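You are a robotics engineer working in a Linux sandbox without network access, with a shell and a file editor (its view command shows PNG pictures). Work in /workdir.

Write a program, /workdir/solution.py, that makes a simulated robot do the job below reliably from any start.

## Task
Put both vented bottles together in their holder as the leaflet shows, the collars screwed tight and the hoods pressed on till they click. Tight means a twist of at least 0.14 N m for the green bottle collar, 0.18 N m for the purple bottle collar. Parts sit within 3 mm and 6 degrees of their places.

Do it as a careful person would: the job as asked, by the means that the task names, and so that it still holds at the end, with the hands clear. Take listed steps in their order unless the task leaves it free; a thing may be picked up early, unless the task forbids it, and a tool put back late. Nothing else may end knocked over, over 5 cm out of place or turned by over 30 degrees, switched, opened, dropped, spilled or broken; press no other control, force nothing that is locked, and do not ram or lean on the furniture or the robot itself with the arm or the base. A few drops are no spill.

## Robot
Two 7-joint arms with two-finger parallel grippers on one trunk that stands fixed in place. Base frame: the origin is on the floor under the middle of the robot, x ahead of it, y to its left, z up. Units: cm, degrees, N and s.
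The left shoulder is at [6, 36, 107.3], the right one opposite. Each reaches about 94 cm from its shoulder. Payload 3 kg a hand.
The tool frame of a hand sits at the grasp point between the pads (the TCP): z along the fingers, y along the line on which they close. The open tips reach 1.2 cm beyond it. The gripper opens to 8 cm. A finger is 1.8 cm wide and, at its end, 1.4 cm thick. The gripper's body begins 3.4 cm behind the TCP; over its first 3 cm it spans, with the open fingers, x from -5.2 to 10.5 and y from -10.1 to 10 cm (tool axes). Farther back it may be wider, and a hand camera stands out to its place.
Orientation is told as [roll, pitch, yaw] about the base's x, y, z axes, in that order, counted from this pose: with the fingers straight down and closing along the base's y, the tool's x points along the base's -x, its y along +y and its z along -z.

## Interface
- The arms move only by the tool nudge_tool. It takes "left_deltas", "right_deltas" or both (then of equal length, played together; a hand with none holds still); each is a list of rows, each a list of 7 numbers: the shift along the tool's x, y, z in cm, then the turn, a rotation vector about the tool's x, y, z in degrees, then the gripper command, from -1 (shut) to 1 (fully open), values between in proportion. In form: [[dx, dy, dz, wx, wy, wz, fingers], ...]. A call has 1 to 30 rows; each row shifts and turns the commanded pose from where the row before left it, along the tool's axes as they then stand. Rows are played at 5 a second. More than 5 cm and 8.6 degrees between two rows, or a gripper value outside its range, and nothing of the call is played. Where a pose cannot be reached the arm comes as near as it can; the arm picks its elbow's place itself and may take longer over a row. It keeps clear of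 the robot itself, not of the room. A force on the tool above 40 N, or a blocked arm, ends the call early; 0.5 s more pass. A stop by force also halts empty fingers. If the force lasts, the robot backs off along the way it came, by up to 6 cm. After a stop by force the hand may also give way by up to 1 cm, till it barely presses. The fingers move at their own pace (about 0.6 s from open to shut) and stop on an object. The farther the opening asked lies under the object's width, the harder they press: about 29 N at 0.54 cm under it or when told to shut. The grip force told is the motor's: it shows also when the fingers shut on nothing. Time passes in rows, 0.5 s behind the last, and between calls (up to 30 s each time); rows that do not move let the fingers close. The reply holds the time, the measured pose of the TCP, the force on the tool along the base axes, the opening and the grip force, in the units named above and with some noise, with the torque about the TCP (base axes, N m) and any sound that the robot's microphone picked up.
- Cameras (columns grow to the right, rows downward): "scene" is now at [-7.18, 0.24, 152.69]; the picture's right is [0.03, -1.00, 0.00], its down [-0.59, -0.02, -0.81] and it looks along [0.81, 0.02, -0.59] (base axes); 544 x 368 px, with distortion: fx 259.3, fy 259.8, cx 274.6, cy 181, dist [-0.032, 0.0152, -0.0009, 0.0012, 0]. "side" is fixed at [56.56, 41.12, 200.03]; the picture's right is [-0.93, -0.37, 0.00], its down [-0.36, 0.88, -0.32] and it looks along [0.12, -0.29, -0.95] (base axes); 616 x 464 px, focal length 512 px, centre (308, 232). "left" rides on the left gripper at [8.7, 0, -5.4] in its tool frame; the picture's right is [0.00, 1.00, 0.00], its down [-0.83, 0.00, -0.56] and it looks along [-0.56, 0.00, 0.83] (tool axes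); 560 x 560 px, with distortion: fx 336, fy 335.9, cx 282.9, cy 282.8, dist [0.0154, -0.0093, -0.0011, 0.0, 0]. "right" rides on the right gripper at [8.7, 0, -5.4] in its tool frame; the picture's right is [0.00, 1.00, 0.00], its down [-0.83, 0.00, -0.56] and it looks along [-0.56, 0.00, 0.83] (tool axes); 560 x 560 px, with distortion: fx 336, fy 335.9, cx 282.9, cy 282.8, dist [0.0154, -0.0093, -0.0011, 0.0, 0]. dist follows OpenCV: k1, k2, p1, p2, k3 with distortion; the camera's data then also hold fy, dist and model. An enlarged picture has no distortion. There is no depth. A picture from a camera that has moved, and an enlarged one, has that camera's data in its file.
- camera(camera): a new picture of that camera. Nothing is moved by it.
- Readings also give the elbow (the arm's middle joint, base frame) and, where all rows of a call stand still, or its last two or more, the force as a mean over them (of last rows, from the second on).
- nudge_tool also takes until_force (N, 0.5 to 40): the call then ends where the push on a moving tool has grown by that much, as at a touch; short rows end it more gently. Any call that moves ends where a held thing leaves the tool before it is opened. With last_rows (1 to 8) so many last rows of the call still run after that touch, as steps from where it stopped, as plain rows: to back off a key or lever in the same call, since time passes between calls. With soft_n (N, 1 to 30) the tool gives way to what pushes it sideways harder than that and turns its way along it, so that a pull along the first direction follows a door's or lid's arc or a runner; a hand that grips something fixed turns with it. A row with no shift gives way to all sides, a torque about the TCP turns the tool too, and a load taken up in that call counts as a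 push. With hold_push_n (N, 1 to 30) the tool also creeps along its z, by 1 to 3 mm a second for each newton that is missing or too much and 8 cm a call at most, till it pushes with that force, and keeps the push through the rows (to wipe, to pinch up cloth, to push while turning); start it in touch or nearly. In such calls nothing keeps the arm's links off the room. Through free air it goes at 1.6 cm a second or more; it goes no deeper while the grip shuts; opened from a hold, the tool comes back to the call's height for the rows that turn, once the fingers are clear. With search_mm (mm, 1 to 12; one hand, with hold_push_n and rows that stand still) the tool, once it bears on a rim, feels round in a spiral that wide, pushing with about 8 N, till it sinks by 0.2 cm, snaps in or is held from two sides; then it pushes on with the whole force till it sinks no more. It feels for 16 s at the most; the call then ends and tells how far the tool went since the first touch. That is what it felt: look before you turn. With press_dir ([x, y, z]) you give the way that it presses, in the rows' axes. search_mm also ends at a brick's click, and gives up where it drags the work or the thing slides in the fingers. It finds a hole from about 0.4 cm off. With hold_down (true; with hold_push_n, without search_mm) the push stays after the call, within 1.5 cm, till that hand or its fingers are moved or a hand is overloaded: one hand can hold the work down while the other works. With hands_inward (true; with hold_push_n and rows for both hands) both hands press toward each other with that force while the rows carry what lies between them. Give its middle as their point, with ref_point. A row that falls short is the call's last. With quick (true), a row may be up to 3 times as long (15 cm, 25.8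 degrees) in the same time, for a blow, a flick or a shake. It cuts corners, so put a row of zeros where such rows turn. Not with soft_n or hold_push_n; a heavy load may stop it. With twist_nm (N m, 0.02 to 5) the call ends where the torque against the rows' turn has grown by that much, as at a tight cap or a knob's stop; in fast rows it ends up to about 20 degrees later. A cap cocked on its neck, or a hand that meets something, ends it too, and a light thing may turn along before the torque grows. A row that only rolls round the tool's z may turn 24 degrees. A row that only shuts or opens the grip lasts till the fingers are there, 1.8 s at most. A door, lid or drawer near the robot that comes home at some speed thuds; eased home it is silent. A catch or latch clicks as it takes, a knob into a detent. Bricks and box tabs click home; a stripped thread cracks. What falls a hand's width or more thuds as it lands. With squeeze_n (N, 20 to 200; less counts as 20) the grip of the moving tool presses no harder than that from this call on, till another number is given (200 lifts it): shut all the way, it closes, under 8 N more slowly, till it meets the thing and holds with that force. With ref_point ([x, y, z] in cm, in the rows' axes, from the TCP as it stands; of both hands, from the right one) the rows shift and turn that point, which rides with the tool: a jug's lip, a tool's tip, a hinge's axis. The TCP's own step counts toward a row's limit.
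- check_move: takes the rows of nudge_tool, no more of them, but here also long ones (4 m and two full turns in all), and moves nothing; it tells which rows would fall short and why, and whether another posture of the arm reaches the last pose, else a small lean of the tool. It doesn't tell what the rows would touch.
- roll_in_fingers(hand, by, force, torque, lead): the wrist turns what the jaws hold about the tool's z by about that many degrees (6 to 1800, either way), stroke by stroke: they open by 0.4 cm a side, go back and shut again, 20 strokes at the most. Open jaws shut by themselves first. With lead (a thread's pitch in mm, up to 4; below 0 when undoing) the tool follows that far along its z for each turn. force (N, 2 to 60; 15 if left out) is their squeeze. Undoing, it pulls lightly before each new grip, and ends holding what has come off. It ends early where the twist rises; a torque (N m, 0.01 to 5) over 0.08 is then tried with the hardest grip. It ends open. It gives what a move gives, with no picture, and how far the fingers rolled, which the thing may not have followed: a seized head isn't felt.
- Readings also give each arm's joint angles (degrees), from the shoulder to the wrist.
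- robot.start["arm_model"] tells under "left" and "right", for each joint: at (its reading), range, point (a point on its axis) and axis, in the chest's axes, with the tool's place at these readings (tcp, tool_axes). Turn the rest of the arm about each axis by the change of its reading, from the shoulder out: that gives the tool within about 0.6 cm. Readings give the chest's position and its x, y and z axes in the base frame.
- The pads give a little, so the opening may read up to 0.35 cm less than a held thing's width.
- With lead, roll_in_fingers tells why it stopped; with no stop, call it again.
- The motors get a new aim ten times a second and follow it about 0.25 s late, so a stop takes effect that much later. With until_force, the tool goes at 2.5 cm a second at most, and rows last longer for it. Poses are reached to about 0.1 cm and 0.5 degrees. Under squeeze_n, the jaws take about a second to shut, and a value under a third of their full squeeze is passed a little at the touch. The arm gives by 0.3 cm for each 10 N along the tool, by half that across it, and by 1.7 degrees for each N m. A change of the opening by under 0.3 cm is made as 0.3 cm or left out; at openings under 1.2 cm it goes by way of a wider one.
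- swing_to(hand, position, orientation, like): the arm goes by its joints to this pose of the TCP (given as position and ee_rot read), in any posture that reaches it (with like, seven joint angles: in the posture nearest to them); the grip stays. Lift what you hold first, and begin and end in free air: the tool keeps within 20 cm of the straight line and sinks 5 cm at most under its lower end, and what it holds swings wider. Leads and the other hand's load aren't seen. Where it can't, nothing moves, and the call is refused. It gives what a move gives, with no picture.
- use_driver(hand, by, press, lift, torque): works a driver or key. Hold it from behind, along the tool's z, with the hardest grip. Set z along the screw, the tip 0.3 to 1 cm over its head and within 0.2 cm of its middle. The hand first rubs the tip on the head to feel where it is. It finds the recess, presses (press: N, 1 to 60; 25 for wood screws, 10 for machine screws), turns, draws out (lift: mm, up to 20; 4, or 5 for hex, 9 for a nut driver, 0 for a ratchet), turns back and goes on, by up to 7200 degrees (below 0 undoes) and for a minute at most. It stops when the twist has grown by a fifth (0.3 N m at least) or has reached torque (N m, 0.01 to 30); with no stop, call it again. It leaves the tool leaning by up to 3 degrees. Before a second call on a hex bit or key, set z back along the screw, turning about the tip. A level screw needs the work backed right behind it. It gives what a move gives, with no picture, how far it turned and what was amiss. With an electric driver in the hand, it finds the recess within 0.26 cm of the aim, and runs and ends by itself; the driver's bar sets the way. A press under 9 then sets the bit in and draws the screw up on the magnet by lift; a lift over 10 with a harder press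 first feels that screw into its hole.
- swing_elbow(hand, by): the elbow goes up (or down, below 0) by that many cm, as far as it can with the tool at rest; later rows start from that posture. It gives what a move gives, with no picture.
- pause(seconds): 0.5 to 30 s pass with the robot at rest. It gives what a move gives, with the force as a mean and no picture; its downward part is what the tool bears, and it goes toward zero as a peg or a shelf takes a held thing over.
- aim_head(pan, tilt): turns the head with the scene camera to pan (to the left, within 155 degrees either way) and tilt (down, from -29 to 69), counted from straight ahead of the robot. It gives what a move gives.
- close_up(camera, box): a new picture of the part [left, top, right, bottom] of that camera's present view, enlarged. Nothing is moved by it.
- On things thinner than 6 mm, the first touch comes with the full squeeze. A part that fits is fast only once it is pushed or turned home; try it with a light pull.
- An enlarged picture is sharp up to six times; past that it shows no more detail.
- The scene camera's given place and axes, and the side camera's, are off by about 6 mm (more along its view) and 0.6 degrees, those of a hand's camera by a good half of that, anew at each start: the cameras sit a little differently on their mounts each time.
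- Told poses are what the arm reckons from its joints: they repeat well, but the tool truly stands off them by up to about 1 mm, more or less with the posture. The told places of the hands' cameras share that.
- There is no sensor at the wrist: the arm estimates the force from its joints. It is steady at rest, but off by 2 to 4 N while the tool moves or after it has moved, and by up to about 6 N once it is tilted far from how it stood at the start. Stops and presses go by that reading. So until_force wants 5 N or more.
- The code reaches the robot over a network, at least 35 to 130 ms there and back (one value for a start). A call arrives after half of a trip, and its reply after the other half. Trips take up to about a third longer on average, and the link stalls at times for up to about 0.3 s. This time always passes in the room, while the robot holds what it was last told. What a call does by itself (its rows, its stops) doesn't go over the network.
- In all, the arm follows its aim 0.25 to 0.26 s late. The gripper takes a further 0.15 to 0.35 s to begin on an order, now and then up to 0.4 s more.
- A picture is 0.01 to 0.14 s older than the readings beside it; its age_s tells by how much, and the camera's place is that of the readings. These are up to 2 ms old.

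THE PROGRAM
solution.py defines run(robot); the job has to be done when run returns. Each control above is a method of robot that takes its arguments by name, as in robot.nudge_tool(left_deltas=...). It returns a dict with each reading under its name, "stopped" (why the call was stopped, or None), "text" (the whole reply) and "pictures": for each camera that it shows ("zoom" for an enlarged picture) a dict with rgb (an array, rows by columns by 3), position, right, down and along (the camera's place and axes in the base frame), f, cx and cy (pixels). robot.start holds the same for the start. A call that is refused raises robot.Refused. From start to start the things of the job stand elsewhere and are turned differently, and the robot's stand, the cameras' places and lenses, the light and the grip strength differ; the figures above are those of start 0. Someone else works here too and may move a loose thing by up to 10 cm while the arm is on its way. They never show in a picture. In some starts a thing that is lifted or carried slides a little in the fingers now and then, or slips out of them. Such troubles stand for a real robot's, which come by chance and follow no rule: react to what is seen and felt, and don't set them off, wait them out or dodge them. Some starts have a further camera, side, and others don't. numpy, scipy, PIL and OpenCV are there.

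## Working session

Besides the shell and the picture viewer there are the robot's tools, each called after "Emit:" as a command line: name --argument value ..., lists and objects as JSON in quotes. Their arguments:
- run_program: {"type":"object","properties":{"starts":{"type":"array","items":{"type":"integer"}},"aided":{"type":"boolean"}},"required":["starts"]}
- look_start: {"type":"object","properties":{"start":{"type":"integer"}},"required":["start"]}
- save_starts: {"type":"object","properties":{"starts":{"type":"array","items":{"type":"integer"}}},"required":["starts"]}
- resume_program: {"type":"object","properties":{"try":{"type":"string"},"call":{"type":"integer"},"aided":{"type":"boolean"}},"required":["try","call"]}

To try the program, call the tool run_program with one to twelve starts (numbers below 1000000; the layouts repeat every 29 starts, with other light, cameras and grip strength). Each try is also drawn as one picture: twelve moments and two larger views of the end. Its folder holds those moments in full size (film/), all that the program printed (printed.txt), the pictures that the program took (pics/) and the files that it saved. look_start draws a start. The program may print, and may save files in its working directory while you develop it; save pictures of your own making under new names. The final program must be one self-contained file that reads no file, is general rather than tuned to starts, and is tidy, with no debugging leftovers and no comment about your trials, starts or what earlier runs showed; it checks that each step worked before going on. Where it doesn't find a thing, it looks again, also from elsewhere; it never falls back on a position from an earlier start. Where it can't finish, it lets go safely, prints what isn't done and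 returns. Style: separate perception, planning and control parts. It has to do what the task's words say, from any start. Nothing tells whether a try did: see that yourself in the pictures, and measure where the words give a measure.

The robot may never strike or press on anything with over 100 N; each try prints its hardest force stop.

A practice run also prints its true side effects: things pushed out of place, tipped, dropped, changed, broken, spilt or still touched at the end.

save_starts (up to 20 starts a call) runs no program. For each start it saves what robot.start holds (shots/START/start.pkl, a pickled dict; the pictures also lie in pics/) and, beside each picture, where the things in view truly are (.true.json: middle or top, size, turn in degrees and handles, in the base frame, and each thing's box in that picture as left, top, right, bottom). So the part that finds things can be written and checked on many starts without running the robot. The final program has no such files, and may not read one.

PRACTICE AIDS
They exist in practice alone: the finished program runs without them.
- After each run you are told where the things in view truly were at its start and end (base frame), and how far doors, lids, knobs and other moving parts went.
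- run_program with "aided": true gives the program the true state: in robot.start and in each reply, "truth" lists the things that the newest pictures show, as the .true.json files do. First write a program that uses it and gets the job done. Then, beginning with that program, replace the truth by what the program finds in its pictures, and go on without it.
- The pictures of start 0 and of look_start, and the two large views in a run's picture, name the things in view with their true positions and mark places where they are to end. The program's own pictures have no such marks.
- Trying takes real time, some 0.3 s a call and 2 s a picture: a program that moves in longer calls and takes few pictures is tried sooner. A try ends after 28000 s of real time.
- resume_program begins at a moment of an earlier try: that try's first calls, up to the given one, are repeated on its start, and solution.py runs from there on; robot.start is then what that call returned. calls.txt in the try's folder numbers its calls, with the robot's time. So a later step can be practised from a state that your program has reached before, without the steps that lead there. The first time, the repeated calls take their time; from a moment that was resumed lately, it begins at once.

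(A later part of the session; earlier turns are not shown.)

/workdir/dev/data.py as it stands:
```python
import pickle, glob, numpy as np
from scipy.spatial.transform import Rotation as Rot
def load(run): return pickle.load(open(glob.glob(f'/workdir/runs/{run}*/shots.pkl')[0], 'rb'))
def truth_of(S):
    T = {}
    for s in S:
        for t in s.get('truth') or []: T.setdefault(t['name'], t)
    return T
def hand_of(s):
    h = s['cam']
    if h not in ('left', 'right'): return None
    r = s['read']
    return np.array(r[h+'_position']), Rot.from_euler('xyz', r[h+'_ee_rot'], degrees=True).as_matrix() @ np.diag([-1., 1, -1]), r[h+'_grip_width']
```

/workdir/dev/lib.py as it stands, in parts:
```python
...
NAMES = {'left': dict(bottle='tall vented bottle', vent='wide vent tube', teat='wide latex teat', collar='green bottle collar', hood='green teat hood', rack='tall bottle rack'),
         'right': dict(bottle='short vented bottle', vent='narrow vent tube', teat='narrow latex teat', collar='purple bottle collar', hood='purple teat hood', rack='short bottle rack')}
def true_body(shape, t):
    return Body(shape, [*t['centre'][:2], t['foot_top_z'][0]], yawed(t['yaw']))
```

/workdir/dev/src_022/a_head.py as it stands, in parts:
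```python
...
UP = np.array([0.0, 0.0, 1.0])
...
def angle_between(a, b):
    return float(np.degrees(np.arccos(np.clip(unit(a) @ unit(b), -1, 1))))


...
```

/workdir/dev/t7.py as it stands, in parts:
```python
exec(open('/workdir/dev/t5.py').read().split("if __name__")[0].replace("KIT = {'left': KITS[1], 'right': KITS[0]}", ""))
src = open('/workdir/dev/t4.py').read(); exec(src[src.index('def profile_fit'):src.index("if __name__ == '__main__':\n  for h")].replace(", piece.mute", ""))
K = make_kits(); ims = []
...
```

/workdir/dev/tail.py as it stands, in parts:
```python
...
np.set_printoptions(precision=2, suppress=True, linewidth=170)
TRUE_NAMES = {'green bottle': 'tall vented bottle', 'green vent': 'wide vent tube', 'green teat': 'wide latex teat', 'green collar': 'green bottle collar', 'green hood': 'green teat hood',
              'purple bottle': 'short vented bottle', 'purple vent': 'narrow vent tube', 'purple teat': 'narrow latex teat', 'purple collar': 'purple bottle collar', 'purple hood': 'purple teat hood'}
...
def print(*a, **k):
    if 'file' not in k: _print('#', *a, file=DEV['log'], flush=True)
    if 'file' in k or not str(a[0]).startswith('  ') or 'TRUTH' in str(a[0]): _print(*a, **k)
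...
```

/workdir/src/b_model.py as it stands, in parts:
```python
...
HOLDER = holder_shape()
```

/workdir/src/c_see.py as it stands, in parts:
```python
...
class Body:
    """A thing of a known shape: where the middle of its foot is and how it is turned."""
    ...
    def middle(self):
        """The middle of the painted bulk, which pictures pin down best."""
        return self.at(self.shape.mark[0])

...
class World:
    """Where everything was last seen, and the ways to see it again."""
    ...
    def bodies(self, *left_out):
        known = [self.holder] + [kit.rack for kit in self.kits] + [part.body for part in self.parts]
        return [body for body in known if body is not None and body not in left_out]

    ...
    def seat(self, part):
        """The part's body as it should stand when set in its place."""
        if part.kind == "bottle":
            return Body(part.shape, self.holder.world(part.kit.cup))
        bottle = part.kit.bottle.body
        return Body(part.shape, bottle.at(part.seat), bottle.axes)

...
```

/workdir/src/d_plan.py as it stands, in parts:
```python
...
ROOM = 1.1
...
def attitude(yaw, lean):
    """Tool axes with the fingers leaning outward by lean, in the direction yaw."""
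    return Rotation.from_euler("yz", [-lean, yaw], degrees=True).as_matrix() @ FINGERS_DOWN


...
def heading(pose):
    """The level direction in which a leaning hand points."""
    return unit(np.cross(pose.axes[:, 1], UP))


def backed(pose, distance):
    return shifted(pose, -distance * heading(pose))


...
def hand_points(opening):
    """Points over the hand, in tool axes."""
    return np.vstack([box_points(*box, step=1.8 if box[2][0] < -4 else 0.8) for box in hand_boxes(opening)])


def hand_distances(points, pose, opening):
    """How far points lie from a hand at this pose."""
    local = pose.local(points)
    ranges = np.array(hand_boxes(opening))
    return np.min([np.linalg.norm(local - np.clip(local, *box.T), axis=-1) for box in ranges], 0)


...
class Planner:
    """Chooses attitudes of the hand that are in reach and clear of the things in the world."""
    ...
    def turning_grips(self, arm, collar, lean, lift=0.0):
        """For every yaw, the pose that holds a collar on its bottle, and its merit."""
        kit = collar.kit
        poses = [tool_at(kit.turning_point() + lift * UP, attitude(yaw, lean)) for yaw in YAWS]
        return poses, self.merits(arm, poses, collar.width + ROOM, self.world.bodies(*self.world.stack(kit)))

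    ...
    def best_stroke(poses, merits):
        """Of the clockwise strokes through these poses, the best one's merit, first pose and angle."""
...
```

```bash
cd /workdir && cat src/c_see.py
```

```text
# ----------------------------------------------------------------------------
# Perception
# ----------------------------------------------------------------------------

class Mount:
    """What is known of one camera: how it truly sits (shift and turn in its own axes) and its white."""

    def __init__(self, picture):
        self.offset = np.zeros(6)
        tones = np.asarray(picture["rgb"], float)[::4, ::4].reshape(-1, 3)
        level = tones.mean(1)
        tones = tones[(level > np.percentile(level, 55)) & (tones.max(1) < 253)]
        tints = tones / tones.mean(1, keepdims=True)
        self.white = np.median(tints, 0)
        for width in (0.08, 0.04, 0.03):
            weights = np.exp(-0.5 * np.sum((tints - self.white) ** 2, 1) / width ** 2) + 1e-9
            self.white = weights @ tints / weights.sum()


class View:
    """One picture and the place of its camera."""

    def __init__(self, picture, mount, hand=None):
        self.rgb = np.asarray(picture["rgb"])
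        self.mount = mount
        self.wobble = np.zeros(6)
        self.told_place = np.array(picture["position"], float)
        axes = np.array([picture[k] for k in ("right", "down", "along")], float).T
        self.told_axes = Rotation.from_matrix(axes).as_matrix()
        self.focal = np.array([picture["f"], picture.get("fy", picture["f"])], float)
        self.centre = np.array([picture["cx"], picture["cy"]], float) - PIXEL_ORIGIN
        self.dist = np.array(picture.get("dist", np.zeros(5)), float)
        self.size = np.array(self.rgb.shape[1::-1])
        self.hand = hand
        self.tone = cv2.GaussianBlur(self.rgb.astype(np.float32), (0, 0), 0.7)
        self.paints = {}
        self.update()
        self.blind = self._finger_mask()

    def update(self):
        offset = self.mount.offset + self.wobble
        self.place = self.told_place + self.told_axes @ offset[:3]
        self.axes = self.told_axes @ turned(offset[3:])

    def project(self, points):
        local = (points - self.place) @ self.axes
        xy = np.clip(local[..., :2] / np.maximum(local[..., 2:], 0.5), -1.4, 1.4)
        x, y = xy[..., 0], xy[..., 1]
        k1, k2, p1, p2, k3 = self.dist
        rr = x * x + y * y
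        gain = 1 + rr * (k1 + rr * (k2 + rr * k3))
        bent = np.stack([x * gain + 2 * p1 * x * y + p2 * (rr + 2 * x * x),
                         y * gain + p1 * (rr + 2 * y * y) + 2 * p2 * x * y], -1)
        return bent * self.focal + self.centre

    def scale(self, point):
        """Pixels per cm at this point."""
        return self.focal[0] / max((point - self.place) @ self.axes[:, 2], 2.0)

    def shows(self, pixels, margin=3):
        """Which pixels lie in the picture and beside the fingers."""
        inside = np.all((pixels > margin) & (pixels < self.size - 1 - margin), -1)
        at = np.clip(pixels, 0, self.size - 1).astype(int)
        return inside & (self.blind[at[..., 1], at[..., 0]] == 0)

    def _finger_mask(self):
        mask = np.zeros(self.rgb.shape[:2], np.uint8)
        if self.hand is not None:
            pose, opening = self.hand
            for side in (1, -1):
                for block in FINGER_BLOCKS:
                    corners = (block + [0, opening / 2, 0]) * [1, side, 1]
                    pixels = self.project(pose.world(corners))
                    cv2.fillConvexPoly(mask, cv2.convexHull(pixels.astype(np.int32)), 1)
        return mask


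def sample(image, pixels):
    """Bilinear values of an image at an array of pixels."""
    flat = pixels.reshape(-1, 2).astype(np.float32)
    count = len(flat)
    flat = np.vstack([flat, np.zeros((1024 - count % 1024, 2), np.float32)]).reshape(-1, 1024, 2)
    values = cv2.remap(image, flat, None, cv2.INTER_LINEAR, borderMode=cv2.BORDER_REPLICATE)
    return values.reshape(-1, *image.shape[2:])[:count].reshape(pixels.shape[:-1] + image.shape[2:])


def ramp(value, zero, one):
    return np.clip((value - zero) / (one - zero), 0, 1)


def paint_map(view, paint):
    """How much each pixel looks like this paint, from 0 to 1."""
    if not view.paints:
        view.paints["hsv"] = cv2.split(cv2.cvtColor(view.tone / view.mount.white.astype(np.float32), cv2.COLOR_RGB2HSV))
    if paint not in view.paints:
        hue, saturation, value = view.paints["hsv"]
        middle, width, (a, b, c, d) = PAINTS[paint]
        likeness = ramp(np.abs(hue - middle), 2 * width, width) * ramp(saturation, a, b) * ramp(saturation, d, c)
        view.paints[paint] = (likeness * ramp(value, 12, 25)).astype(np.float32)
    return view.paints[paint]


class Body:
    """A thing of a known shape: where the middle of its foot is and how it is turned."""

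    def __init__(self, shape, place, axes=None):
        self.shape = shape
        self.place = np.array(place, float)
        self.axes = np.eye(3) if axes is None else np.array(axes, float)

    @property
    def axis(self):
        return unit(self.axes[:, 2])

    @property
    def tilt(self):
        return angle_between(self.axis, UP)

    @property
    def middle(self):
        """The middle of the painted bulk, which pictures pin down best."""
        return self.at(self.shape.mark[0])

    def at(self, height):
        """The point on the axis at this height above the foot."""
        return self.place + height * self.axis

    def local(self, points):
        return (points - self.place) @ np.linalg.inv(self.axes).T

    def world(self, points):
        return self.place + points @ self.axes.T

    def carried(self, source, target):
        """This body after the motion that takes the pose source to the pose target."""
        turn = Rotation.from_matrix(target.axes @ source.axes.T).as_matrix()
        return Body(self.shape, target.place + turn @ (self.place - source.place), turn @ self.axes)

    def swung(self, turn, pivot):
        return Body(self.shape, pivot + turn @ (self.place - pivot), turn @ self.axes)

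    def reshaped(self, shape, across=UP, share=1.0):
        """A round body of this shape in the same place, squashed along across to this share of its width."""
        squash = np.eye(3) - (1 - share) * np.outer(across, across)
        return Body(shape, self.place, squash @ swing(UP, self.axis))

    def hides(self, points, eye):
        points, eye = self.local(points), self.local(eye)
        return np.any([piece.hides(points, eye) for piece in self.shape.pieces], 0)


class Outline:
    """The edges of a body that a view should show.

    points are in the body's axes and normals in the picture's. Where border is
    set, the body's paint ends at the edge and the normal points away from it.
    """

    def __init__(self, body, view, others=(), spacing=5.0):
        self.body, self.view = body, view
        shape, eye = body.shape, body.local(view.place)
        self.scale = scale = view.scale(body.middle)
        self.blur = max(1.0, scale / 25)
        columns = zip(*(piece.edges(eye, min(spacing / scale, 0.45)) for piece in shape.pieces))
        points, along, rank, index = (np.concatenate(column) for column in columns)
        world = body.world(points)
        pixels = view.project(world)
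        seen = view.shows(pixels)
        seen[seen] = ~body.hides(world[seen], view.place)
        self.share_in_view = view.shows(pixels).mean()
        own = max(seen.sum(), 1)
        for other in others:
            seen[seen] = ~other.hides(world[seen], view.place)
        self.share_in_view *= seen.sum() / own
        points, along, rank, index, world, pixels = (v[seen] for v in (points, along, rank, index, world, pixels))
        tangents = unit(view.project(world + 0.02 * along @ body.axes.T) - pixels)
        normals = tangents[:, ::-1] * [1, -1]
        outward = np.zeros(len(points))
        if len(points):
            cover = self._silhouette()
            outward = sample(cover, pixels - 1.5 * normals) - sample(cover, pixels + 1.5 * normals)
        border = np.abs(outward) > 0.6
        keep = border | (rank > 0)
        trust = np.ones(len(points))
        if shape.band:
            low, high = shape.band
            facing = np.sum((eye - points)[:, :2] * points[:, :2], -1) > 0
            rising = np.sign(np.sum((view.project(world + 0.1 * body.axis) - pixels) * normals, -1))
            ends = (index > low) & (index < high)
            outward = np.where(ends, outward, facing * rising * ((index == high) * 1.0 - (index == low)))
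            border = outward != 0
            keep |= border
            trust = np.where(border, 1 + 2 * ends, np.where(index % 1 == 0, 0.15, 0.04))
        apart = pixels[:, None] - pixels
        across, lengthwise = (np.abs(np.sum(apart * v[:, None], -1)) for v in (normals, tangents))
        crowded = (across < 3 * self.blur) & (lengthwise < 0.6 * spacing) & (np.abs(index[:, None] - index) >= 1)
        keep &= border | ~(crowded & keep & (rank + border >= rank[:, None])).any(1)
        normals *= np.where(outward < 0, -1, 1)[:, None]
        self.points, self.normals, self.border, self.trust = points[keep], normals[keep], border[keep], trust[keep]
        self.found = np.zeros((len(self.points), 2))
        self.weights = np.zeros(len(self.points))

    def _silhouette(self):
        cover = np.zeros(self.view.rgb.shape[:2], np.uint8)
        for piece in self.body.shape.pieces:
            for pixels in np.round(self.view.project(self.body.world(piece.hulls())) * 16).astype(np.int32):
                cv2.fillConvexPoly(cover, cv2.convexHull(pixels), 1, shift=4)
        return cover.astype(np.float32)

    def pixels(self):
        return self.view.project(self.body.world(self.points))

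    def misses(self):
        """How far, in pixels, the edges found lie from the model's."""
        return np.sum((self.found - self.pixels()) * self.normals, -1)

    def find_edges(self, reach):
        """Looks along each normal for the best step in colour within reach (pixels)."""
        if not len(self.points):
            return
        step = 0.5
        offsets = np.arange(-np.ceil(reach) - 2, np.ceil(reach) + 2.1, step)
        pixels, normals = self.pixels(), self.normals
        rays = pixels[:, None] + offsets[:, None] * normals[:, None]
        sideways = (normals[:, ::-1] * [1, -1])[:, None]
        tone = sum(sample(self.view.tone, rays + k * sideways) for k in (-1.5, 0, 1.5)) / 3
        change = np.linalg.norm(tone[:, 3:] - tone[:, :-3], axis=-1) / (tone.mean((1, 2))[:, None] + 40)
        offsets = (offsets[3:] + offsets[:-3]) / 2
        peak = np.zeros(change.shape, bool)
        peak[:, 1:-1] = (change[:, 1:-1] >= change[:, :-2]) & (change[:, 1:-1] > change[:, 2:])
        merit = peak * np.sqrt(change) * np.exp(-0.5 * (offsets / reach) ** 2) * (np.abs(offsets) <= reach + 0.5)
        if self.border.any() and reach > 2:
            paint = sample(paint_map(self.view, self.body.shape.paint), rays)
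            paint = ndimage.shift(paint, (0, 3), order=0, mode="nearest") - ndimage.shift(paint, (0, -3), order=0, mode="nearest")
            merit *= np.where(self.border[:, None], 0.3 + np.maximum(paint[:, 1:-2], 0), 1)
        best = np.clip(merit.argmax(1), 1, len(offsets) - 2)
        rows = np.arange(len(best))
        a, b, c = (change[rows, best + k] for k in (-1, 0, 1))
        shift = np.clip(0.5 * (a - c) / np.minimum(a - 2 * b + c, -1e-6), -1, 1)
        self.found = pixels + (offsets[best] + step * shift)[:, None] * normals
        self.weights = (merit.max(1) > 0) * np.clip((b - 0.02) / 0.1, 0, 1)

    def across(self, image, chosen, shifts):
        """For each shift of the body, the image just inside and just outside a sample of the chosen edges."""
        chosen = np.flatnonzero(chosen)
        chosen = chosen[::1 + len(chosen) // 70]
        pixels = self.view.project(self.body.world(self.points[chosen]) + shifts[:, None])
        aside = self.normals[chosen] * max(1.5, 0.13 * self.scale)
        return sample(image, pixels - aside), sample(image, pixels + aside), self.view.shows(pixels)

    def contrast(self, shifts):
        """For each shift of the body, the paint inside less the paint outside its border."""
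        inner, outer, shown = self.across(paint_map(self.view, self.body.shape.paint), self.border, shifts)
        return np.mean((inner - outer) * shown, 1)

    def sharpness(self, shifts):
        """For each shift of the body, the share of its edges that lie on a step in colour."""
        inner, outer, shown = self.across(self.view.tone, self.trust > 0.1, shifts)
        steps = np.linalg.norm(inner - outer, axis=-1) / ((inner + outer).mean(-1) / 2 + 40)
        return np.mean(np.minimum(steps / 0.3, 1) * shown, 1)

    def rates(self, pivot):
        """Change of each miss with a shift and a turn of the body, and of the camera in its own axes."""
        world = self.body.world(self.points)
        pixels = self.view.project(world)
        pull = np.stack([np.sum((self.view.project(world + 1e-3 * e) - pixels) * self.normals, -1)
                         for e in np.eye(3)], -1) * 1e3
        of_body = np.hstack([pull, np.cross(world - pivot, pull)])
        of_camera = -np.hstack([pull @ self.view.axes, np.cross(world - self.view.place, pull) @ self.view.axes])
        return of_body, of_camera


class Fit:
    """Moves bodies till their edges lie on those in the views.

    A slack tells how far a body is expected to shift (cm) and turn (degrees) along the
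    base's axes and about its middle or, if it is held, along and about those of the pose grip.
    With calibrate, the camera's mount and a common height are fitted too.
    """

    def __init__(self, bodies, views, slacks, others=(), grip=None, calibrate=False):
        self.bodies, self.views, self.others, self.grip, self.calibrate = bodies, views, others, grip, calibrate
        self.frame = np.eye(3) if grip is None else grip.axes
        spread = [np.concatenate([slack[:3], np.radians(slack[3:])]) for slack in slacks]
        if calibrate:
            spread += [VIEW_SLACK] * len(views) + [MOUNT_SLACK, [1.5]]
        self.stiffness = 1 / np.concatenate(spread) ** 2
        self.moved = np.zeros(len(self.stiffness))
        self.outlines = []
        if calibrate:
            self.moved[-7:-1] = views[0].mount.offset

    def run(self, reaches=(4, 2.5, 1.5, 1.5)):
        for reach in reaches:
            outlines = [Outline(body, view, [b for b in (*self.bodies, *self.others) if b is not body])
                        for body in self.bodies for view in self.views]
            self.outlines = [outline for outline in outlines if len(outline.points) >= 6]
            for _ in range(2):
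                for outline in self.outlines:
                    outline.find_edges(reach * outline.blur)
                self.step(0.35 * reach)
                self.step(0.35 * reach)
        return self

    def pivot(self, body):
        return body.middle if self.grip is None else self.grip.place

    def step(self, tolerance):
        """One Gauss-Newton step; edges that miss by much more than tolerance (pixels) count little."""
        normal, side = np.diag(self.stiffness), -self.stiffness * self.moved
        for outline in self.outlines:
            misses = outline.misses()
            weights = outline.weights / (1 + (misses / outline.blur / tolerance) ** 2) ** 2
            weights *= outline.trust * min(1, 60 / outline.trust.sum()) / (0.4 * outline.blur) ** 2
            of_body, of_camera = outline.rates(self.pivot(outline.body))
            rates = np.zeros((len(misses), len(self.moved)))
            first = 6 * self.bodies.index(outline.body)
            rates[:, first:first + 6] = np.hstack([of_body[:, :3] @ self.frame, of_body[:, 3:] @ self.frame])
            if self.calibrate:
                first = 6 * (len(self.bodies) + self.views.index(outline.view))
                rates[:, first:first + 6] = rates[:, -7:-1] = of_camera
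                rates[:, -1] = of_body[:, 2]
            normal += rates.T @ (rates * weights[:, None])
            side += rates.T @ (weights * misses)
        change = np.linalg.solve(normal, side)
        self.moved += change
        for body, own in zip(self.bodies, change[:6 * len(self.bodies)].reshape(-1, 6)):
            swung = body.swung(turned(self.frame @ own[3:]), self.pivot(body))
            body.place, body.axes = swung.place + self.frame @ own[:3] + self.calibrate * change[-1] * UP, swung.axes
        if self.calibrate:
            self.views[0].mount.offset = self.moved[-7:-1].copy()
            for view, wobble in zip(self.views, self.moved[6 * len(self.bodies):-7].reshape(-1, 6)):
                view.wobble = wobble.copy()
                view.update()

    def quality(self, body):
        """From 0 to 1: how well edges and paint bear the body out, in the views that show it."""
        marks, weights = [], []
        for outline in self.outlines:
            if outline.body is body and outline.border.sum() >= 8:
                near = np.exp(-0.5 * (outline.misses() / outline.blur / 0.8) ** 2) * np.sqrt(outline.weights)
                paint = outline.contrast(np.zeros((1, 3)))[0]
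                support = (np.average(near, weights=np.sqrt(outline.trust)) + near[outline.border].mean()) / 2
                marks.append(support * np.sqrt(max(paint, 0)))
                weights.append(outline.share_in_view)
        return float(np.dot(marks, weights) / max(sum(weights), 0.4))


def first_of(option):
    return option[0]


def second(pair):
    return pair[1]


def grid(*ranges, step):
    """All shifts within these half widths along x, y and z."""
    axes = [np.arange(-round(r / step), round(r / step) + 1) * step for r in ranges]
    return np.stack(np.meshgrid(*axes, indexing="ij"), -1).reshape(-1, 3)


def best_shift(body, views, shifts, others=()):
    """The body moved by that one of the shifts at which its paint and edges stand out most, and by how much."""
    outlines = [outline for outline in (Outline(body, view, others) for view in views) if outline.border.sum() >= 6]
    if not outlines:
        return body, 0.0
    shares = np.array([outline.share_in_view for outline in outlines])
    shares /= max(shares.sum(), 0.5)
    paint = shares @ [outline.contrast(shifts) for outline in outlines]
    chosen = np.argsort(-paint)[:150]
    shifts, paint = shifts[chosen], np.maximum(paint[chosen], 0)
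    score = np.sqrt(paint) * (shares @ [outline.sharpness(shifts) for outline in outlines])
    best = np.argmax(score - 0.015 * np.linalg.norm(shifts, axis=1))
    return Body(body.shape, body.place + shifts[best], body.axes), score[best]


def paint_spots(paint, views, height, radius, count=4):
    """Places at this height where a patch of about this radius and paint shows, the clearest first."""
    cell = 0.4
    x, y = np.meshgrid(np.arange(*WORK_AREA[0], cell), np.arange(*WORK_AREA[1], cell), indexing="ij")
    points = np.stack([x, y, np.full_like(x, height)], -1)
    total, seen = np.zeros(x.shape), np.zeros(x.shape)
    for view in views:
        pixels = view.project(points)
        shown = view.shows(pixels)
        total, seen = total + sample(paint_map(view, paint), pixels) * shown, seen + shown
    mean = total / np.maximum(seen, 1)
    patch = ndimage.gaussian_filter(mean, 0.6 * radius / cell) - ndimage.gaussian_filter(mean, 1.5 * radius / cell)
    peaks = (patch == ndimage.maximum_filter(patch, int(2 * radius / cell))) & (patch > 0.02)
    return points[peaks][np.argsort(-patch[peaks])[:count]]


def fitted(guess, views, slack, others=(), grip=None):
    """A copy of a guess fitted by its edges, and its quality."""
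    body = copy.copy(guess)
    return body, Fit([body], views, [slack], others, grip).run().quality(body)


def best_fit(guesses, views, shifts, slack, others=(), grip=None, keep=2):
    """Slides each guess to its paint, fits the best few by their edges; returns the winner and its quality."""
    slid = sorted((best_shift(guess, views, shifts, others) for guess in guesses), key=second, reverse=True)
    fits = [fitted(body, views, slack, others, grip) for body, score in slid[:keep] if score > 0.12]
    return max(fits, key=second, default=(None, 0.0))


def refit(body, view, shifts, slack, others=(), grip=None, rivals=()):
    """Fits a body where it is expected and, unless that is sure, among the shifts and rivals too."""
    best = fitted(body, [view], slack, others, grip)
    if best[1] < SURE:
        found = best_fit([body, *rivals], [view], shifts, slack, others, grip, keep=4)
        if found[1] > best[1] + 0.02:
            return found
    return best


def calibrate(bodies, views, others=()):
    """Fits the views' camera mount and the bodies together; returns how far they rose in common."""
    fit = Fit(bodies, views, [FLAT if body.shape is HOLDER else STANDING for body in bodies], others, calibrate=True)
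    for body in bodies:
        around = [b for b in (*bodies, *others) if b is not body]
        for view in views:
            alone, quality = best_fit([body], [view], grid(2.4, 2.4, 0, step=0.2), STANDING, around)
            if quality > GOOD:
                outline = Outline(alone, view, around)
                outline.find_edges(1.5)
                outline.body = body
                fit.outlines.append(outline)
    for tolerance in (30, 10, 4, 2):
        fit.step(tolerance)
    return fit.run((2.5, 1.5, 1.5))


class World:
    """Where everything was last seen, and the ways to see it again."""

    def __init__(self):
        self.counter = COUNTER
        self.kits = make_kits()
        self.parts = [part for kit in self.kits for part in kit.parts]
        self.holder = None

    def bodies(self, *left_out):
        known = [self.holder] + [kit.rack for kit in self.kits] + [part.body for part in self.parts]
        return [body for body in known if body is not None and body not in left_out]

    def stack(self, kit):
        """The bodies that have been put together in a kit's cup."""
        return [part.body for part in kit.parts if part.placed]

    def top(self, *left_out):
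        """The height of the tallest thing."""
        return max([self.counter + 14] + [body.at(body.shape.height)[2] for body in self.bodies(*left_out)])

    def floor(self, place):
        """The height of the surface under a place."""
        racks = [kit.rack for kit in self.kits if kit.rack is not None]
        return self.counter + RACK_FLOOR * any(rack.shape.pieces[0].beyond(rack.local(place)) < 0 for rack in racks)

    def seat(self, part):
        """The part's body as it should stand when set in its place."""
        if part.kind == "bottle":
            return Body(part.shape, self.holder.world(part.kit.cup))
        bottle = part.kit.bottle.body
        return Body(part.shape, bottle.at(part.seat), bottle.axes)

    def find_standing(self, part, views):
        """Looks for a loose upright part everywhere in the views."""
        best = (None, 0.0)
        rise = VENT_ON_POST if part.kind == "vent" else RACK_FLOOR
        shape, others = part.shape, self.bodies(part.body)
        for spot in paint_spots(shape.paint, views, self.counter + rise + shape.mark[0], shape.mark[1]):
            on_rack = part.kind == "vent" or part.kit.rack is None
            guess = Body(shape, [*spot[:2], self.counter + rise if on_rack else self.floor(spot)])
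            best = max(best, best_fit([guess], views, grid(3.5, 3.5, 0, step=0.25), STANDING, others), key=second)
        return best

    def find_holder(self, views):
        """Looks for the holder everywhere in the views; what stands in it moves along."""
        stacks = [body for kit in self.kits for body in self.stack(kit)]
        others = self.bodies(self.holder, *stacks)
        best = (None, 0.0)
        for spot in paint_spots(HOLDER.paint, views, self.counter + HOLDER.mark[0], HOLDER.mark[1], count=2):
            clearest = sorted(views, key=lambda view: -view.shows(view.project(spot + grid(8, 8, 0, step=4))).mean())[:2]
            guesses = [Body(HOLDER, [*spot[:2], self.counter], yawed(a)) for a in range(0, 180, 10)]
            body, _ = best_fit(guesses, clearest, grid(4, 4, 0, step=0.4), FLAT, others, keep=1)
            for a in (0, 180) if body else ():
                guess = Body(HOLDER, body.place, yawed(a) @ body.axes)
                best = max(best, best_fit([guess], views, grid(0.6, 0.6, 0, step=0.2), FLAT, others), key=second)
        if best[1] > FAINT:
            self.move_holder(best[0])
        return best[1] > FAINT

    def move_holder(self, holder):
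        for part in self.parts:
            if part.placed:
                part.body = part.body.carried(self.holder, holder)
        self.holder = holder

    def find_rack(self, kit, views):
        """Finds a kit's rack by turning it about the post on which the vent stands."""
        post = np.array([*kit.vent.body.place[:2], self.counter])
        at = kit.rack_shape.pieces[1].at
        guesses = [Body(kit.rack_shape, post - yawed(a) @ at, yawed(a)) for a in range(0, 360, 5)]
        rack, quality = best_fit(guesses, views[:3], grid(0.8, 0.8, 0, step=0.4), FLAT, self.bodies(kit.rack))
        if quality > FAINT:
            kit.rack = rack

    def see_again(self, part, view, reach=1.5, slack=RESTING):
        """Refits a resting part near where it was; tells whether it is there."""
        body, quality = refit(part.body, view, grid(reach, reach, 0, step=0.15), slack, self.bodies(part.body))
        if quality > GOOD:
            part.body = body
        return quality > GOOD

    def see_held(self, part, view):
        """Refits a part in the fingers, where it may have slid or swung; tells whether it is there."""
        tool, opening = view.hand
        across, axis = tool.axes[:, 1], part.body.axis
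        grip = Body(None, tool.world(PAD), np.column_stack([unit(np.cross(across, axis)), across, axis]))
        expected = part.body.reshaped(part.held_shape, across, SQUASH.get(part.kind, opening / part.width))
        rivals = [expected.swung(turned(np.radians(a) * across), grip.place) for a in (-32, -24, -16, -8, 8, 16, 24, 32)]
        shifts = grid(0.3, 0, 2.0, step=0.1) @ grip.axes.T
        body, quality = refit(expected, view, shifts, IN_HAND, grip=grip, rivals=rivals)
        if quality > GOOD:
            part.body = body.reshaped(part.held_shape)
        return quality > GOOD

    def see_holder(self, view):
        """Refits the holder near where it was; tells whether it is there."""
        holder, quality = refit(self.holder, view, grid(1.2, 1.2, 0, step=0.2), FLAT, self.bodies(self.holder))
        if quality > FAINT:
            self.move_holder(holder)
        return quality > FAINT

    def see_stack(self, kit, view):
        """Refits a bottle in its cup together with the parts on it; tells whether it is there."""
        old = kit.bottle.body
        bottle, quality = refit(old, view, grid(1.2, 1.2, 0, step=0.15), IN_CUP, self.bodies(old))
        if quality <= FAINT:
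            return False
        for part in kit.parts:
            if part.placed:
                part.body = part.body.carried(old, bottle)
        return True

    def see_seated(self, part, view):
        """Refits a part that was set in its place; returns how far aside, too high and tilted it is."""
        if part.kind == "bottle":
            self.see_holder(view)
        else:
            self.see_stack(part.kit, view)
        seat, others = self.seat(part), self.bodies(part.body)
        body, quality = refit(seat, view, grid(0.3, 0.3, 1.0, step=0.1), SET_ON, others, rivals=[part.body])
        if quality <= FAINT:
            return np.inf, np.inf, np.inf
        part.body = body
        off = (body.middle - seat.middle) @ seat.axes
        return np.hypot(*off[:2]), off[2], angle_between(body.axis, seat.axis)
```

```bash
cd /workdir && cat dev/x11.py; ls dev runs | head -100; cat dev/t13.py
```

```text
def run(robot):
    robot = Spy(robot); col = 'purple'
    class A(Arm):
        def __init__(s, side): s.robot, s.side, s.readings, s.fingers, s.load = robot, side, robot.start, 0.4, None
    arm, hold = A('right'), A('left'); robot.camera(camera='right'); hold.readings = arm.readings = robot.nudge_tool(right_deltas=[[0]*6+[0.4]])
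    job = Job.__new__(Job)
    def rel():
        T = DEV['truth']; c, b = T[TRUE_NAMES[col+' collar']]['yaw'], T[TRUE_NAMES[col+' bottle']]['yaw']
        return '%g/%g' % ((c-b) % 360, b)
    def shot(name):
        r = robot.close_up(camera='scene', box=[200, 60, 360, 220]); cv2.imwrite(name+'.png', np.asarray(r['pictures']['zoom']['rgb'])[:, :, ::-1])
    c = np.array(DEV['truth'][TRUE_NAMES[col+' collar']]['centre'])
    arm.go(Body(None, [c[0], c[1], 103.4], attitude(30, 0)), within=0.1)
    hold.fingers = 0.6; ax = attitude(-8, 62); fw = unit(ax[:, 2]*[1, 1, 0]); g = np.array([c[0], c[1], 98.0]) - 0.9*fw
    hold.go(Body(None, g - 22*fw + [0, 12, 14], ax), Body(None, g - 14*fw + [0, 0, 2], ax))
    for d in (10, 6, 4, 3, 2, 1, 0):
        try: st = hold.move(Body(None, g - d*fw, ax), step=1, until_force=8)
        except Trouble as t: st = t
        _print(d, st, hold.pose.place - (g - d*fw), hold.reading('wrist_force'), hold.reading('joint angles'), hold.reading('elbow'), [l[:200] for l in hold.readings['text'].split('\n') if l and not l.startswith(('left_', 'right_', 'time_s', 'chest', 'head', 'left joints', 'right joints', 'stopped', 'stops so far'))])
    shot('a')
    r = robot.camera(camera='left'); r = robot.camera(camera='right')
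    try: r = robot.close_up(camera='side', box=[200, 100, 440, 340]); cv2.imwrite('b.png', np.asarray(r['pictures']['zoom']['rgb'])[:, :, ::-1])
    except Exception as e: _print(e)
    hold.open_to(0, squeeze_n=60); _print('hold', hold.opening, hold.reading('gripper_force'))
    for sgn in (1, -1):
        r = robot.check_move(right_deltas=[[0, 0, 0, 0, 0, 5*sgn, 0.4]]*20); _print(sgn, r['text'][:900])
dev:
base.py
data.py
e1.py
e10.py
e11.py
e12.py
e2.py
e3.py
e4.py
e5.py
e6.py
e7.py
e8.py
e9.py
ed.py
lib.py
mk.sh
out
p.sh
rect.py
rp.py
sheet.py
src_022
t1.py
t10.py
t11.py
t12.py
t13.py
t2.py
t3.py
t4.py
t5.py
t6.py
t7.py
t8.py
t9.py
tail.py
x1.py
x10.py
x11.py
x2.py
x3.py
x4.py
x5.py
x6.py
x7.py
x8.py
x9.py
x9h.py

runs:
002_start0
003_start0
004_start1
005_start1
006_start1
007_start1
008_start1
009_start1
010_start1
011_start1
012_start1
013_start1
014_start1
015_start1
016_start1
017_start2
017_start3
017_start4
017_start5
017_start6
017_start7
018_start2
019_start0
019_start3
020_start3
021_start0
021_start3
021_start4
022_start0
022_start4
022_start5
023_start0
024_start5
025_start5
026_start5
027_start5
028_start5
029_start5
030_start5
031_start5
032_start5
033_start5
034_start5
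035_start5
036_start5
exec(open('/workdir/dev/lib.py').read())
import time
class Ar:
    def __init__(s, sg): s.shoulder = np.array([6, 36*sg, 107.3]); s.side = 'LR'[sg < 0]
arms = [Ar(1), Ar(-1)]
def yl(p): return '%.0f/%.0f' % (np.degrees(np.arctan2(*heading(p)[1::-1])), 180 - angle_between(p.axis, UP))
for s in (0, 1, 2, 3, 4, 5, 6, 7, 8, 9, 10, 11, 12, 13, 14):
    import json
    T = {}
    for f in glob.glob(f'/workdir/shots/{s}/pics/*.true.json'):
        j = json.load(open(f)); j = j if isinstance(j, list) else j['things']
        for t in j: T[t['name']] = t
    w = World(); h = T['twin bottle holder']; w.holder = true_body(HOLDER, h)
    for k, side in zip(w.kits, ('right', 'left')):
        k.rack = true_body(k.rack_shape, T[NAMES[side]['rack']])
        for p in k.parts:
            if p.kind == 'hood': p.body = true_body(p.shape, T[NAMES[side]['hood']])
            else: p.body = w.seat(p); p.placed = True
    out = '%d %s %g' % (s, h['centre'][:2], h['yaw']); P = Planner(w)
    for k in w.kits:
        t = time.time()
        a, p, ang = P.spin(arms, k.collar); out += ' | spin %s %s %d' % (a.side, yl(p), ang)
        try:
            st, held, tu, p, ang = P.tighten(arms, k.collar)
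            room = [hand_distances(p.swung(yawed(-a), k.turning_point()).world(hand_points(k.collar.width+ROOM)), held, 5).min() for a in (0, ang/2, ang)]
            r2 = min(distances(held.world(hand_points(2*k.bottle.shape.radius+2.2)), b).min() for b in w.bodies(*w.stack(k))+[shifted(b, k.lift*UP) for b in w.stack(k)])
            out += ' hold %s %s sp%.1f r%.1f turn %s %d room %s' % (st.side, yl(held), spare_reach(st.shoulder, held), r2, yl(p), ang, np.round(room, 1))
        except Trouble as e: out += ' FAIL'
    print(out, '%.1fs' % (time.time()-t))
```

```bash
cd /workdir && cat dev/t12.py; cat dev/lib.py; time python dev/t13.py
```

```text
exec(open('/workdir/dev/lib.py').read())
import json
d='/workdir/runs/036_start5/pics/'
L=Body(None,[73.44,-2.55,97.99],attitude(-8,62)); R=Body(None,[74.3,-2.5,103.4],attitude(30,0))
boxes=[((-1.9,1.9),(-10.1,10.1),(-4.4,-3.4)),((-3.2,3.2),(-10.2,10.2),(-9.0,-5.5)),((-5.2,-3.0),(-1.5,1.5),(-8.2,-4.6)),((3.0,9.6),(-1.4,1.4),(-7.5,-4.8)),((9.6,10.7),(-1.4,1.4),(-7.5,-6.6))]
ims=[]
for n,k in (('269_right',1.6),('267_zoom',1.3),('270_zoom',1.3)):
    j=json.load(open(d+n+'.json')); j=j.get('camera',j) if isinstance(j.get('camera'),dict) else j
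    j['rgb']=cv2.imread(d+n+'.png')[:,:,::-1].copy(); v=View(j,Mount(j)); im=cv2.resize(v.rgb,None,fx=k,fy=k)
    for P,col in ((L,(255,0,0)),(R,(0,200,255))):
        if P is R and 'right' in n: continue
        for b in boxes:
            c=block(*b)
            for a in range(8):
                for e in range(a):
                    if np.sum(c[a]!=c[e])==1:
                        w=P.world(np.linspace(c[a],c[e],30)); ok=(w-v.place)@v.axes[:,2]>1
                        px=v.project(w[ok])*k
                        if len(px)>1: cv2.polylines(im,[px.astype(np.int32)],False,col,1)
    ims.append(im)
h=max(i.shape[0] for i in ims); cv2.imwrite('/workdir/dev/out/s.png',np.hstack([np.pad(i,((0,h-i.shape[0]),(0,0),(0,0))) for i in ims[:2]])[:,:,::-1])
import sys, glob, os
sys.path.insert(0, '/workdir/dev')
from data import *
for f in sorted(glob.glob('/workdir/src/[a-d]_*.py')): exec(compile(open(f).read(), f, 'exec'))
np.set_printoptions(precision=2, suppress=True, linewidth=170)
def draw(view, outlines, k=2, box=None):
    im = cv2.resize(view.rgb, None, fx=k, fy=k, interpolation=cv2.INTER_CUBIC)
    for o in outlines:
        for p, b, w in zip(o.pixels(), o.border, o.weights):
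            cv2.circle(im, tuple(np.round(((p+0.5)*k-0.5)*8).astype(int)), 8, (255, 0, 0) if b else (255, 255, 0), -1, cv2.LINE_AA, 3)
    cs, _ = cv2.findContours(cv2.resize(view.blind, None, fx=k, fy=k, interpolation=0), cv2.RETR_LIST, cv2.CHAIN_APPROX_SIMPLE)
    cv2.drawContours(im, cs, -1, (0, 255, 255), 1)
    if box is not None: im = im[int(box[1]*k):int(box[3]*k), int(box[0]*k):int(box[2]*k)]
    return im[::-1, ::-1].copy() if view.hand is not None else im
def save(ims, n, size=None, name='s'):
    from sheet import sheet
    cv2.imwrite(f'/workdir/dev/out/{name}.png', sheet(ims, n, size)[:, :, ::-1])
NAMES = {'left': dict(bottle='tall vented bottle', vent='wide vent tube', teat='wide latex teat', collar='green bottle collar', hood='green teat hood', rack='tall bottle rack'),
         'right': dict(bottle='short vented bottle', vent='narrow vent tube', teat='narrow latex teat', collar='purple bottle collar', hood='purple teat hood', rack='short bottle rack')}
def true_body(shape, t):
    return Body(shape, [*t['centre'][:2], t['foot_top_z'][0]], yawed(t['yaw']))
0 [75.0, 1.8] -65 | spin R 95/20 45 hold L 35/74 sp6.2 r1.1 turn 65/5 15 room [1.3 1.6 1.5] | spin L 20/15 90 hold R 25/74 sp15.4 r1.1 turn 65/0 85 room [1.2 3.1 0.8] 1.9s
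1 [76.9, 2.7] -85 | spin R 50/20 15 hold L 20/74 sp10.6 r1.1 turn 50/5 20 room [1.3 1.6 1.5] | spin L 25/15 90 hold R 0/74 sp11.4 r1.1 turn 35/5 75 room [1.4 2.3 1.1] 1.8s
2 [73.3, 3.1] -98 | spin R 100/15 80 hold L 20/74 sp14.5 r1.1 turn 50/5 35 room [1.3 1.5 1.5] | spin L 25/15 90 hold R -10/74 sp11.6 r1.1 turn 30/0 80 room [1.2 3.2 1.2] 1.6s
3 [78.8, 1.5] -74 | spin R 80/25 40 hold L 20/74 sp7.6 r1.1 turn 45/10 15 room [0.7 0.6 0.6] | spin L 35/15 90 hold R -5/74 sp10.9 r1.1 turn 30/10 70 room [1.3 1.4 1.3] 1.8s
4 [78.1, 4.7] -87 | spin R 70/20 40 hold L 25/74 sp9.7 r1.1 turn 60/10 35 room [0.9 0.6 0.6] | spin L 25/15 90 hold R -5/74 sp8.5 r1.1 turn 30/5 75 room [1.4 2.3 1.1] 1.7s
5 [74.4, 2.9] -92 | spin R 100/15 75 hold L 25/74 sp11.8 r1.1 turn 55/5 35 room [1.3 1.5 1.5] | spin L 25/15 90 hold R -5/74 sp12.1 r1.1 turn 35/0 80 room [1.2 3.2 1.2] 1.8s
6 [78.6, 2.3] -91 | spin R 95/35 75 hold L 25/74 sp8.2 r1.1 turn 60/10 40 room [0.9 0.6 0.6] | spin L 25/15 90 hold R -20/74 sp6.4 r1.1 turn 15/10 70 room [1.3 1.4 1.3] 1.9s
7 [76.6, 4.2] -103 | spin R 95/15 80 hold L 15/74 sp14.1 r1.1 turn 45/5 35 room [1.3 1.5 1.5] | spin L 30/15 90 hold R -15/74 sp7.1 r1.1 turn 20/10 70 room [1.3 1.4 1.3] 1.7s
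8 [70.1, 4.4] -84 | spin R 100/15 65 hold R 40/74 sp21.1 r1.1 turn 75/5 50 room [1.1 1.5 1.5] | spin R 80/15 90 hold R 5/74 sp16.3 r1.1 turn 45/0 80 room [1.2 3.2 1.2] 1.8s
9 [78.6, 2.8] -99 | spin R 55/20 35 hold L 15/74 sp11.3 r1.1 turn 45/5 30 room [1.3 1.5 1.5] | spin L 30/15 90 hold R -20/74 sp5.5 r1.1 turn 15/10 70 room [1.3 1.4 1.3] 1.6s
10 [71.3, -1.0] -92 | spin R 100/15 75 hold L 25/74 sp11.4 r1.1 turn 55/5 35 room [1.3 1.5 1.5] | spin L 20/15 90 hold R -5/74 sp17.0 r1.1 turn 35/0 80 room [1.2 3.2 1.2] 2.0s
11 [72.0, 3.4] -95 | spin R 100/15 75 hold R 40/74 sp20.8 r1.1 turn 70/5 55 room [1.3 1.5 1.5] | spin L 25/15 90 hold R -5/74 sp13.4 r1.1 turn 35/0 80 room [1.2 3.2 1.2] 1.9s
12 [76.1, 2.2] -87 | spin R 95/15 65 hold L 30/74 sp8.3 r1.1 turn 60/5 35 room [1.3 1.5 1.5] | spin L 25/15 90 hold R 0/74 sp12.2 r1.1 turn 35/5 75 room [1.4 2.3 1.1] 2.0s
13 [70.3, 5.2] -86 | spin R 100/15 70 hold R 40/74 sp20.7 r1.1 turn 70/5 45 room [1.3 1.5 1.5] | spin L 25/15 90 hold R 5/74 sp15.5 r1.1 turn 45/0 80 room [1.2 3.2 1.2] 1.9s
14 [69.2, 4.4] -101 | spin R 100/15 80 hold R 40/74 sp23.1 r1.1 turn 70/5 60 room [1.3 1.5 1.3] | spin R 80/15 90 hold R -10/74 sp13.6 r1.1 turn 30/0 80 room [1.2 3.2 1.2] 1.8s
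real	0m55.155s
user	0m52.127s
sys	0m2.738s
```

```bash
cd /workdir && ls runs/036_start5 runs/036_start5/pics; cat runs/036_start5/printed.txt | head -40
```

```text
runs/036_start5:
a.png
b.png
calls.txt
film
film.png
pics
printed.txt
solution.py
trace.txt

runs/036_start5/pics:
255_right.json
255_right.png
256_right.json
256_right.png
267_zoom.json
267_zoom.png
268_left.json
268_left.png
269_right.json
269_right.png
270_zoom.json
270_zoom.png
10 None [ 0.05 -0.06 -0.01] [-3.6 -0.7  0.6] [-90.1 -45.1 126.  124.   27.2 -21.9  23.3] [ 12.69  10.22 126.18] []
6 None [ 0.   -0.03 -0.07] [-1.3 -2.7  1. ] [-96.9 -47.6 128.6 116.7  24.3 -19.6  24.4] [ 15.6   10.19 124.81] []
4 None [ 0.   -0.03  0.01] [-1.2  0.7  0.7] [-100.1  -48.9  129.7  112.8   23.   -18.1   24.8] [ 17.01  10.28 124.11] []
3 None [0.   0.02 0.05] [-0.5 -0.3  0.1] [-101.6  -50.   130.1  110.7   22.6  -17.9   25.1] [ 17.71  10.21 123.49] []
2 None [ 0.   -0.02  0.01] [-1.7  1.5 -2.2] [-103.1  -50.8  130.6  108.6   22.   -17.1   25.3] [ 18.41  10.3  123.1 ] []
1 None [-0.04  0.08 -0.03] [-2.8 -0.3 -0.7] [-105.1  -51.   131.6  106.6   21.2  -16.1   25.4] [ 19.2  10.5 122.9] []
0 None [ 0.03 -0.09 -0.01] [-1.9 -0.4  0.8] [-105.9  -52.6  131.3  103.9   21.4  -14.4   26. ] [ 19.79  10.4  122.19] []
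hold 4.25 30.5
1 every row is in reach
-1 every row is in reach
```

View /workdir/runs/036_start5/film.png

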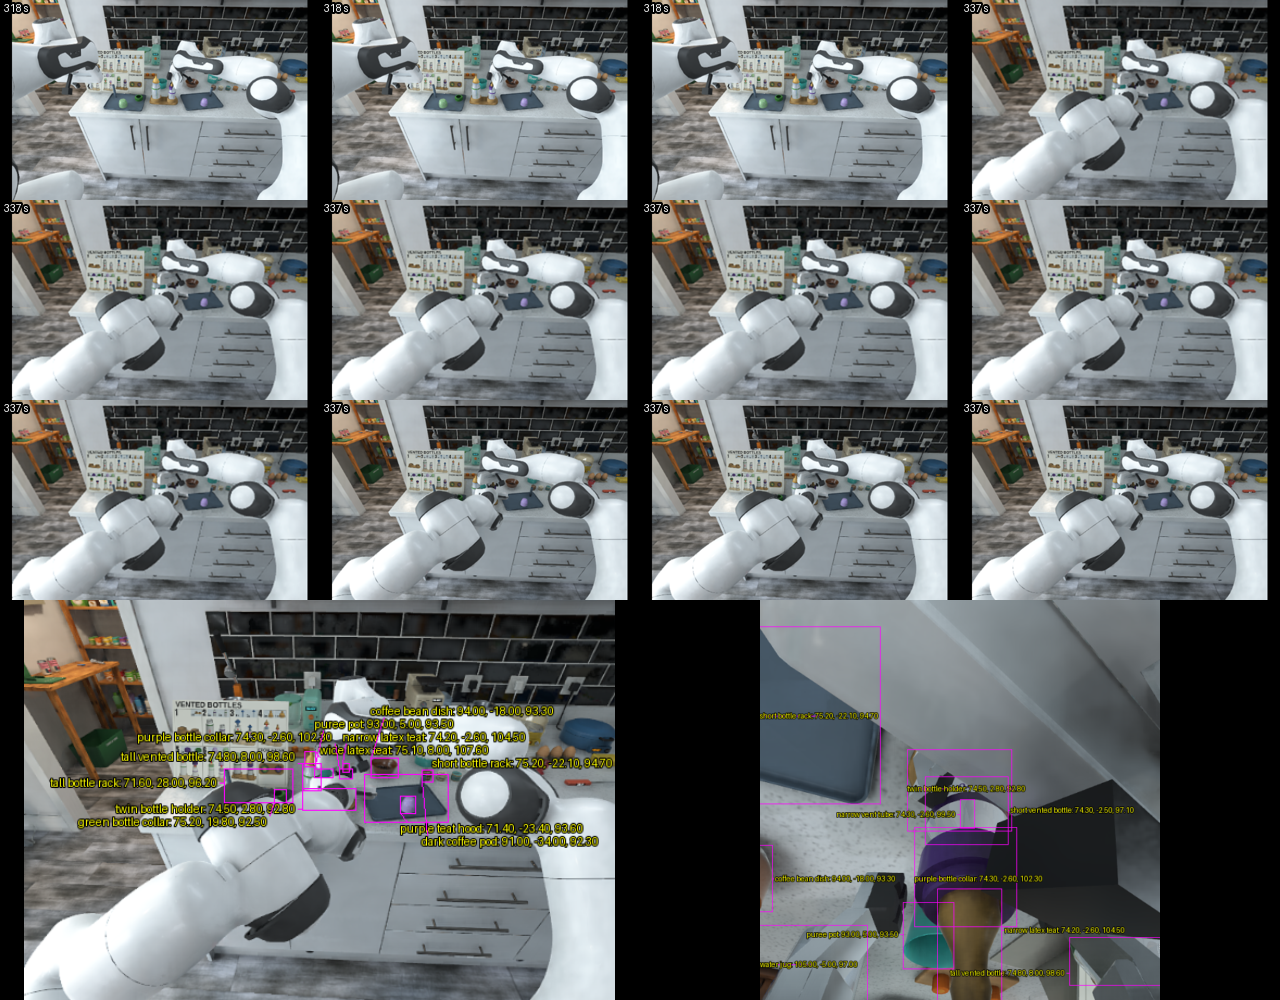

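```bash
cd /workdir && cat > dev/t14.py <<'EOF'
exec(open('/workdir/dev/lib.py').read())
import time, json
class Ar:
    def __init__(s, sg): s.shoulder = np.array([6, 36*sg, 107.3]); s.side = 'LR'[sg < 0]
arms = [Ar(1), Ar(-1)]
def yl(p): return '%.0f/%.0f' % (np.degrees(np.arctan2(*heading(p)[1::-1])), 180 - angle_between(p.axis, UP))
def world(s):
    T = {}
    for f in glob.glob(f'/workdir/shots/{s}/pics/*.true.json'):
        j = json.load(open(f)); j = j if isinstance(j, list) else j['things']
        for t in j: T[t['name']] = t
    w = World(); h = T['twin bottle holder']; w.holder = true_body(HOLDER, h)
    for k, side in zip(w.kits, ('right', 'left')):
        k.rack = true_body(k.rack_shape, T[NAMES[side]['rack']])
        for p in k.parts:
            if p.kind == 'hood' or p.name == 'green collar': p.body = true_body(p.shape, T[NAMES[side][p.kind]])
            else: p.body = w.seat(p); p.placed = True
    return w, h
if __name__ == '__main__':
  for s in range(15):
    w, h = world(s); P = Planner(w); kit = w.kits[0]; collar = kit.collar; bottle = kit.bottle.body
    out = '%d %s %g' % (s, h['centre'][:2], h['yaw'])
    hand = hand_points(collar.width + ROOM)
    TG = {(a.side, lean): P.turning_grips(a, collar, lean) for a in arms for lean in range(0, 31, 5)}
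    TP = {k: np.array([p.world(hand) for p in v[0]]) for k, v in TG.items()}
    for z, lean in ((8.0, 66), (8.4, 69)):
        opts = []
        for steady, turner in (arms, arms[::-1]):
            for yaw in range(-45, 91, 5):
                pose = backed(Body(None, [*bottle.middle[:2], 91 + z], attitude(yaw, lean)), 0.9)
                m = P.merits(steady, [backed(pose, b) for b in (0, 3, 7, 11)], 2*(bottle.shape.radius+ROOM), w.bodies()).min()
                if m <= 0: continue
                for tl in range(0, 31, 5):
                    poses, merits = TG[turner.side, tl]; ok = merits > 0
                    if not ok.any(): continue
                    room = np.full(len(ok), -1.0); room[ok] = hand_distances(TP[turner.side, tl][ok], pose, 4.6).min(1)
                    me, p, ang = P.best_stroke(poses, np.where(room > 0.3, merits + 3*np.minimum(room, 1.2), -1) * ok)
                    if me > 0:
                        i = poses.index(p); j = i - ang//5
                        opts.append((me + m, 'hold %s %s m%.1f turn %s %d room %.1f m%.1f' % (steady.side, yl(pose), m, yl(p), ang, room[j:i+1].min(), merits[j:i+1].min())))
        out += ' | ' + (max(opts)[1] if opts else 'FAIL')
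    print(out, flush=True)
EOF
time python dev/t14.py
```

```text
0 [75.0, 1.8] -65 | FAIL | FAIL
1 [76.9, 2.7] -85 | FAIL | FAIL
2 [73.3, 3.1] -98 | hold L 45/66 m6.6 turn 75/0 55 room 0.4 m7.6 | hold L 50/69 m6.4 turn 75/0 50 room 0.6 m8.0
3 [78.8, 1.5] -74 | FAIL | FAIL
4 [78.1, 4.7] -87 | hold R 90/66 m2.3 turn -50/25 15 room 0.3 m5.6 | FAIL
5 [74.4, 2.9] -92 | hold L 35/66 m6.7 turn 65/0 35 room 0.4 m7.9 | hold L 35/69 m6.5 turn 60/0 30 room 0.6 m7.9
6 [78.6, 2.3] -91 | hold R 90/66 m5.2 turn -50/20 15 room 0.3 m6.8 | hold R 90/69 m4.8 turn -55/25 15 room 0.3 m4.7
7 [76.6, 4.2] -103 | hold L 35/66 m6.7 turn 65/0 45 room 0.4 m7.0 | hold L 35/69 m6.6 turn 60/0 40 room 0.6 m7.1
8 [70.1, 4.4] -84 | hold R 40/66 m7.3 turn 70/0 30 room 0.4 m7.5 | hold R 40/69 m7.1 turn 65/0 25 room 0.6 m7.6
9 [78.6, 2.8] -99 | hold R 90/66 m0.0 turn -55/25 15 room 0.5 m6.6 | FAIL
10 [71.3, -1.0] -92 | hold L 45/66 m6.5 turn 75/0 45 room 0.4 m8.0 | hold L 45/69 m6.4 turn 70/0 40 room 0.6 m8.0
11 [72.0, 3.4] -95 | hold R 45/66 m7.2 turn 75/0 50 room 0.4 m7.3 | hold R 45/69 m7.1 turn 75/0 55 room 0.6 m6.8
12 [76.1, 2.2] -87 | hold L 30/66 m6.7 turn 60/0 25 room 0.4 m7.0 | hold L 30/69 m6.6 turn 60/0 25 room 0.6 m7.0
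13 [70.3, 5.2] -86 | hold R 55/66 m7.1 turn 85/0 55 room 0.4 m6.8 | hold R 60/69 m6.9 turn 85/0 50 room 0.6 m7.4
14 [69.2, 4.4] -101 | hold R 50/66 m7.2 turn 80/0 60 room 0.4 m7.4 | hold R 45/69 m7.1 turn 70/0 50 room 0.6 m7.5
real	0m28.573s
user	0m28.687s
sys	0m0.072s
```

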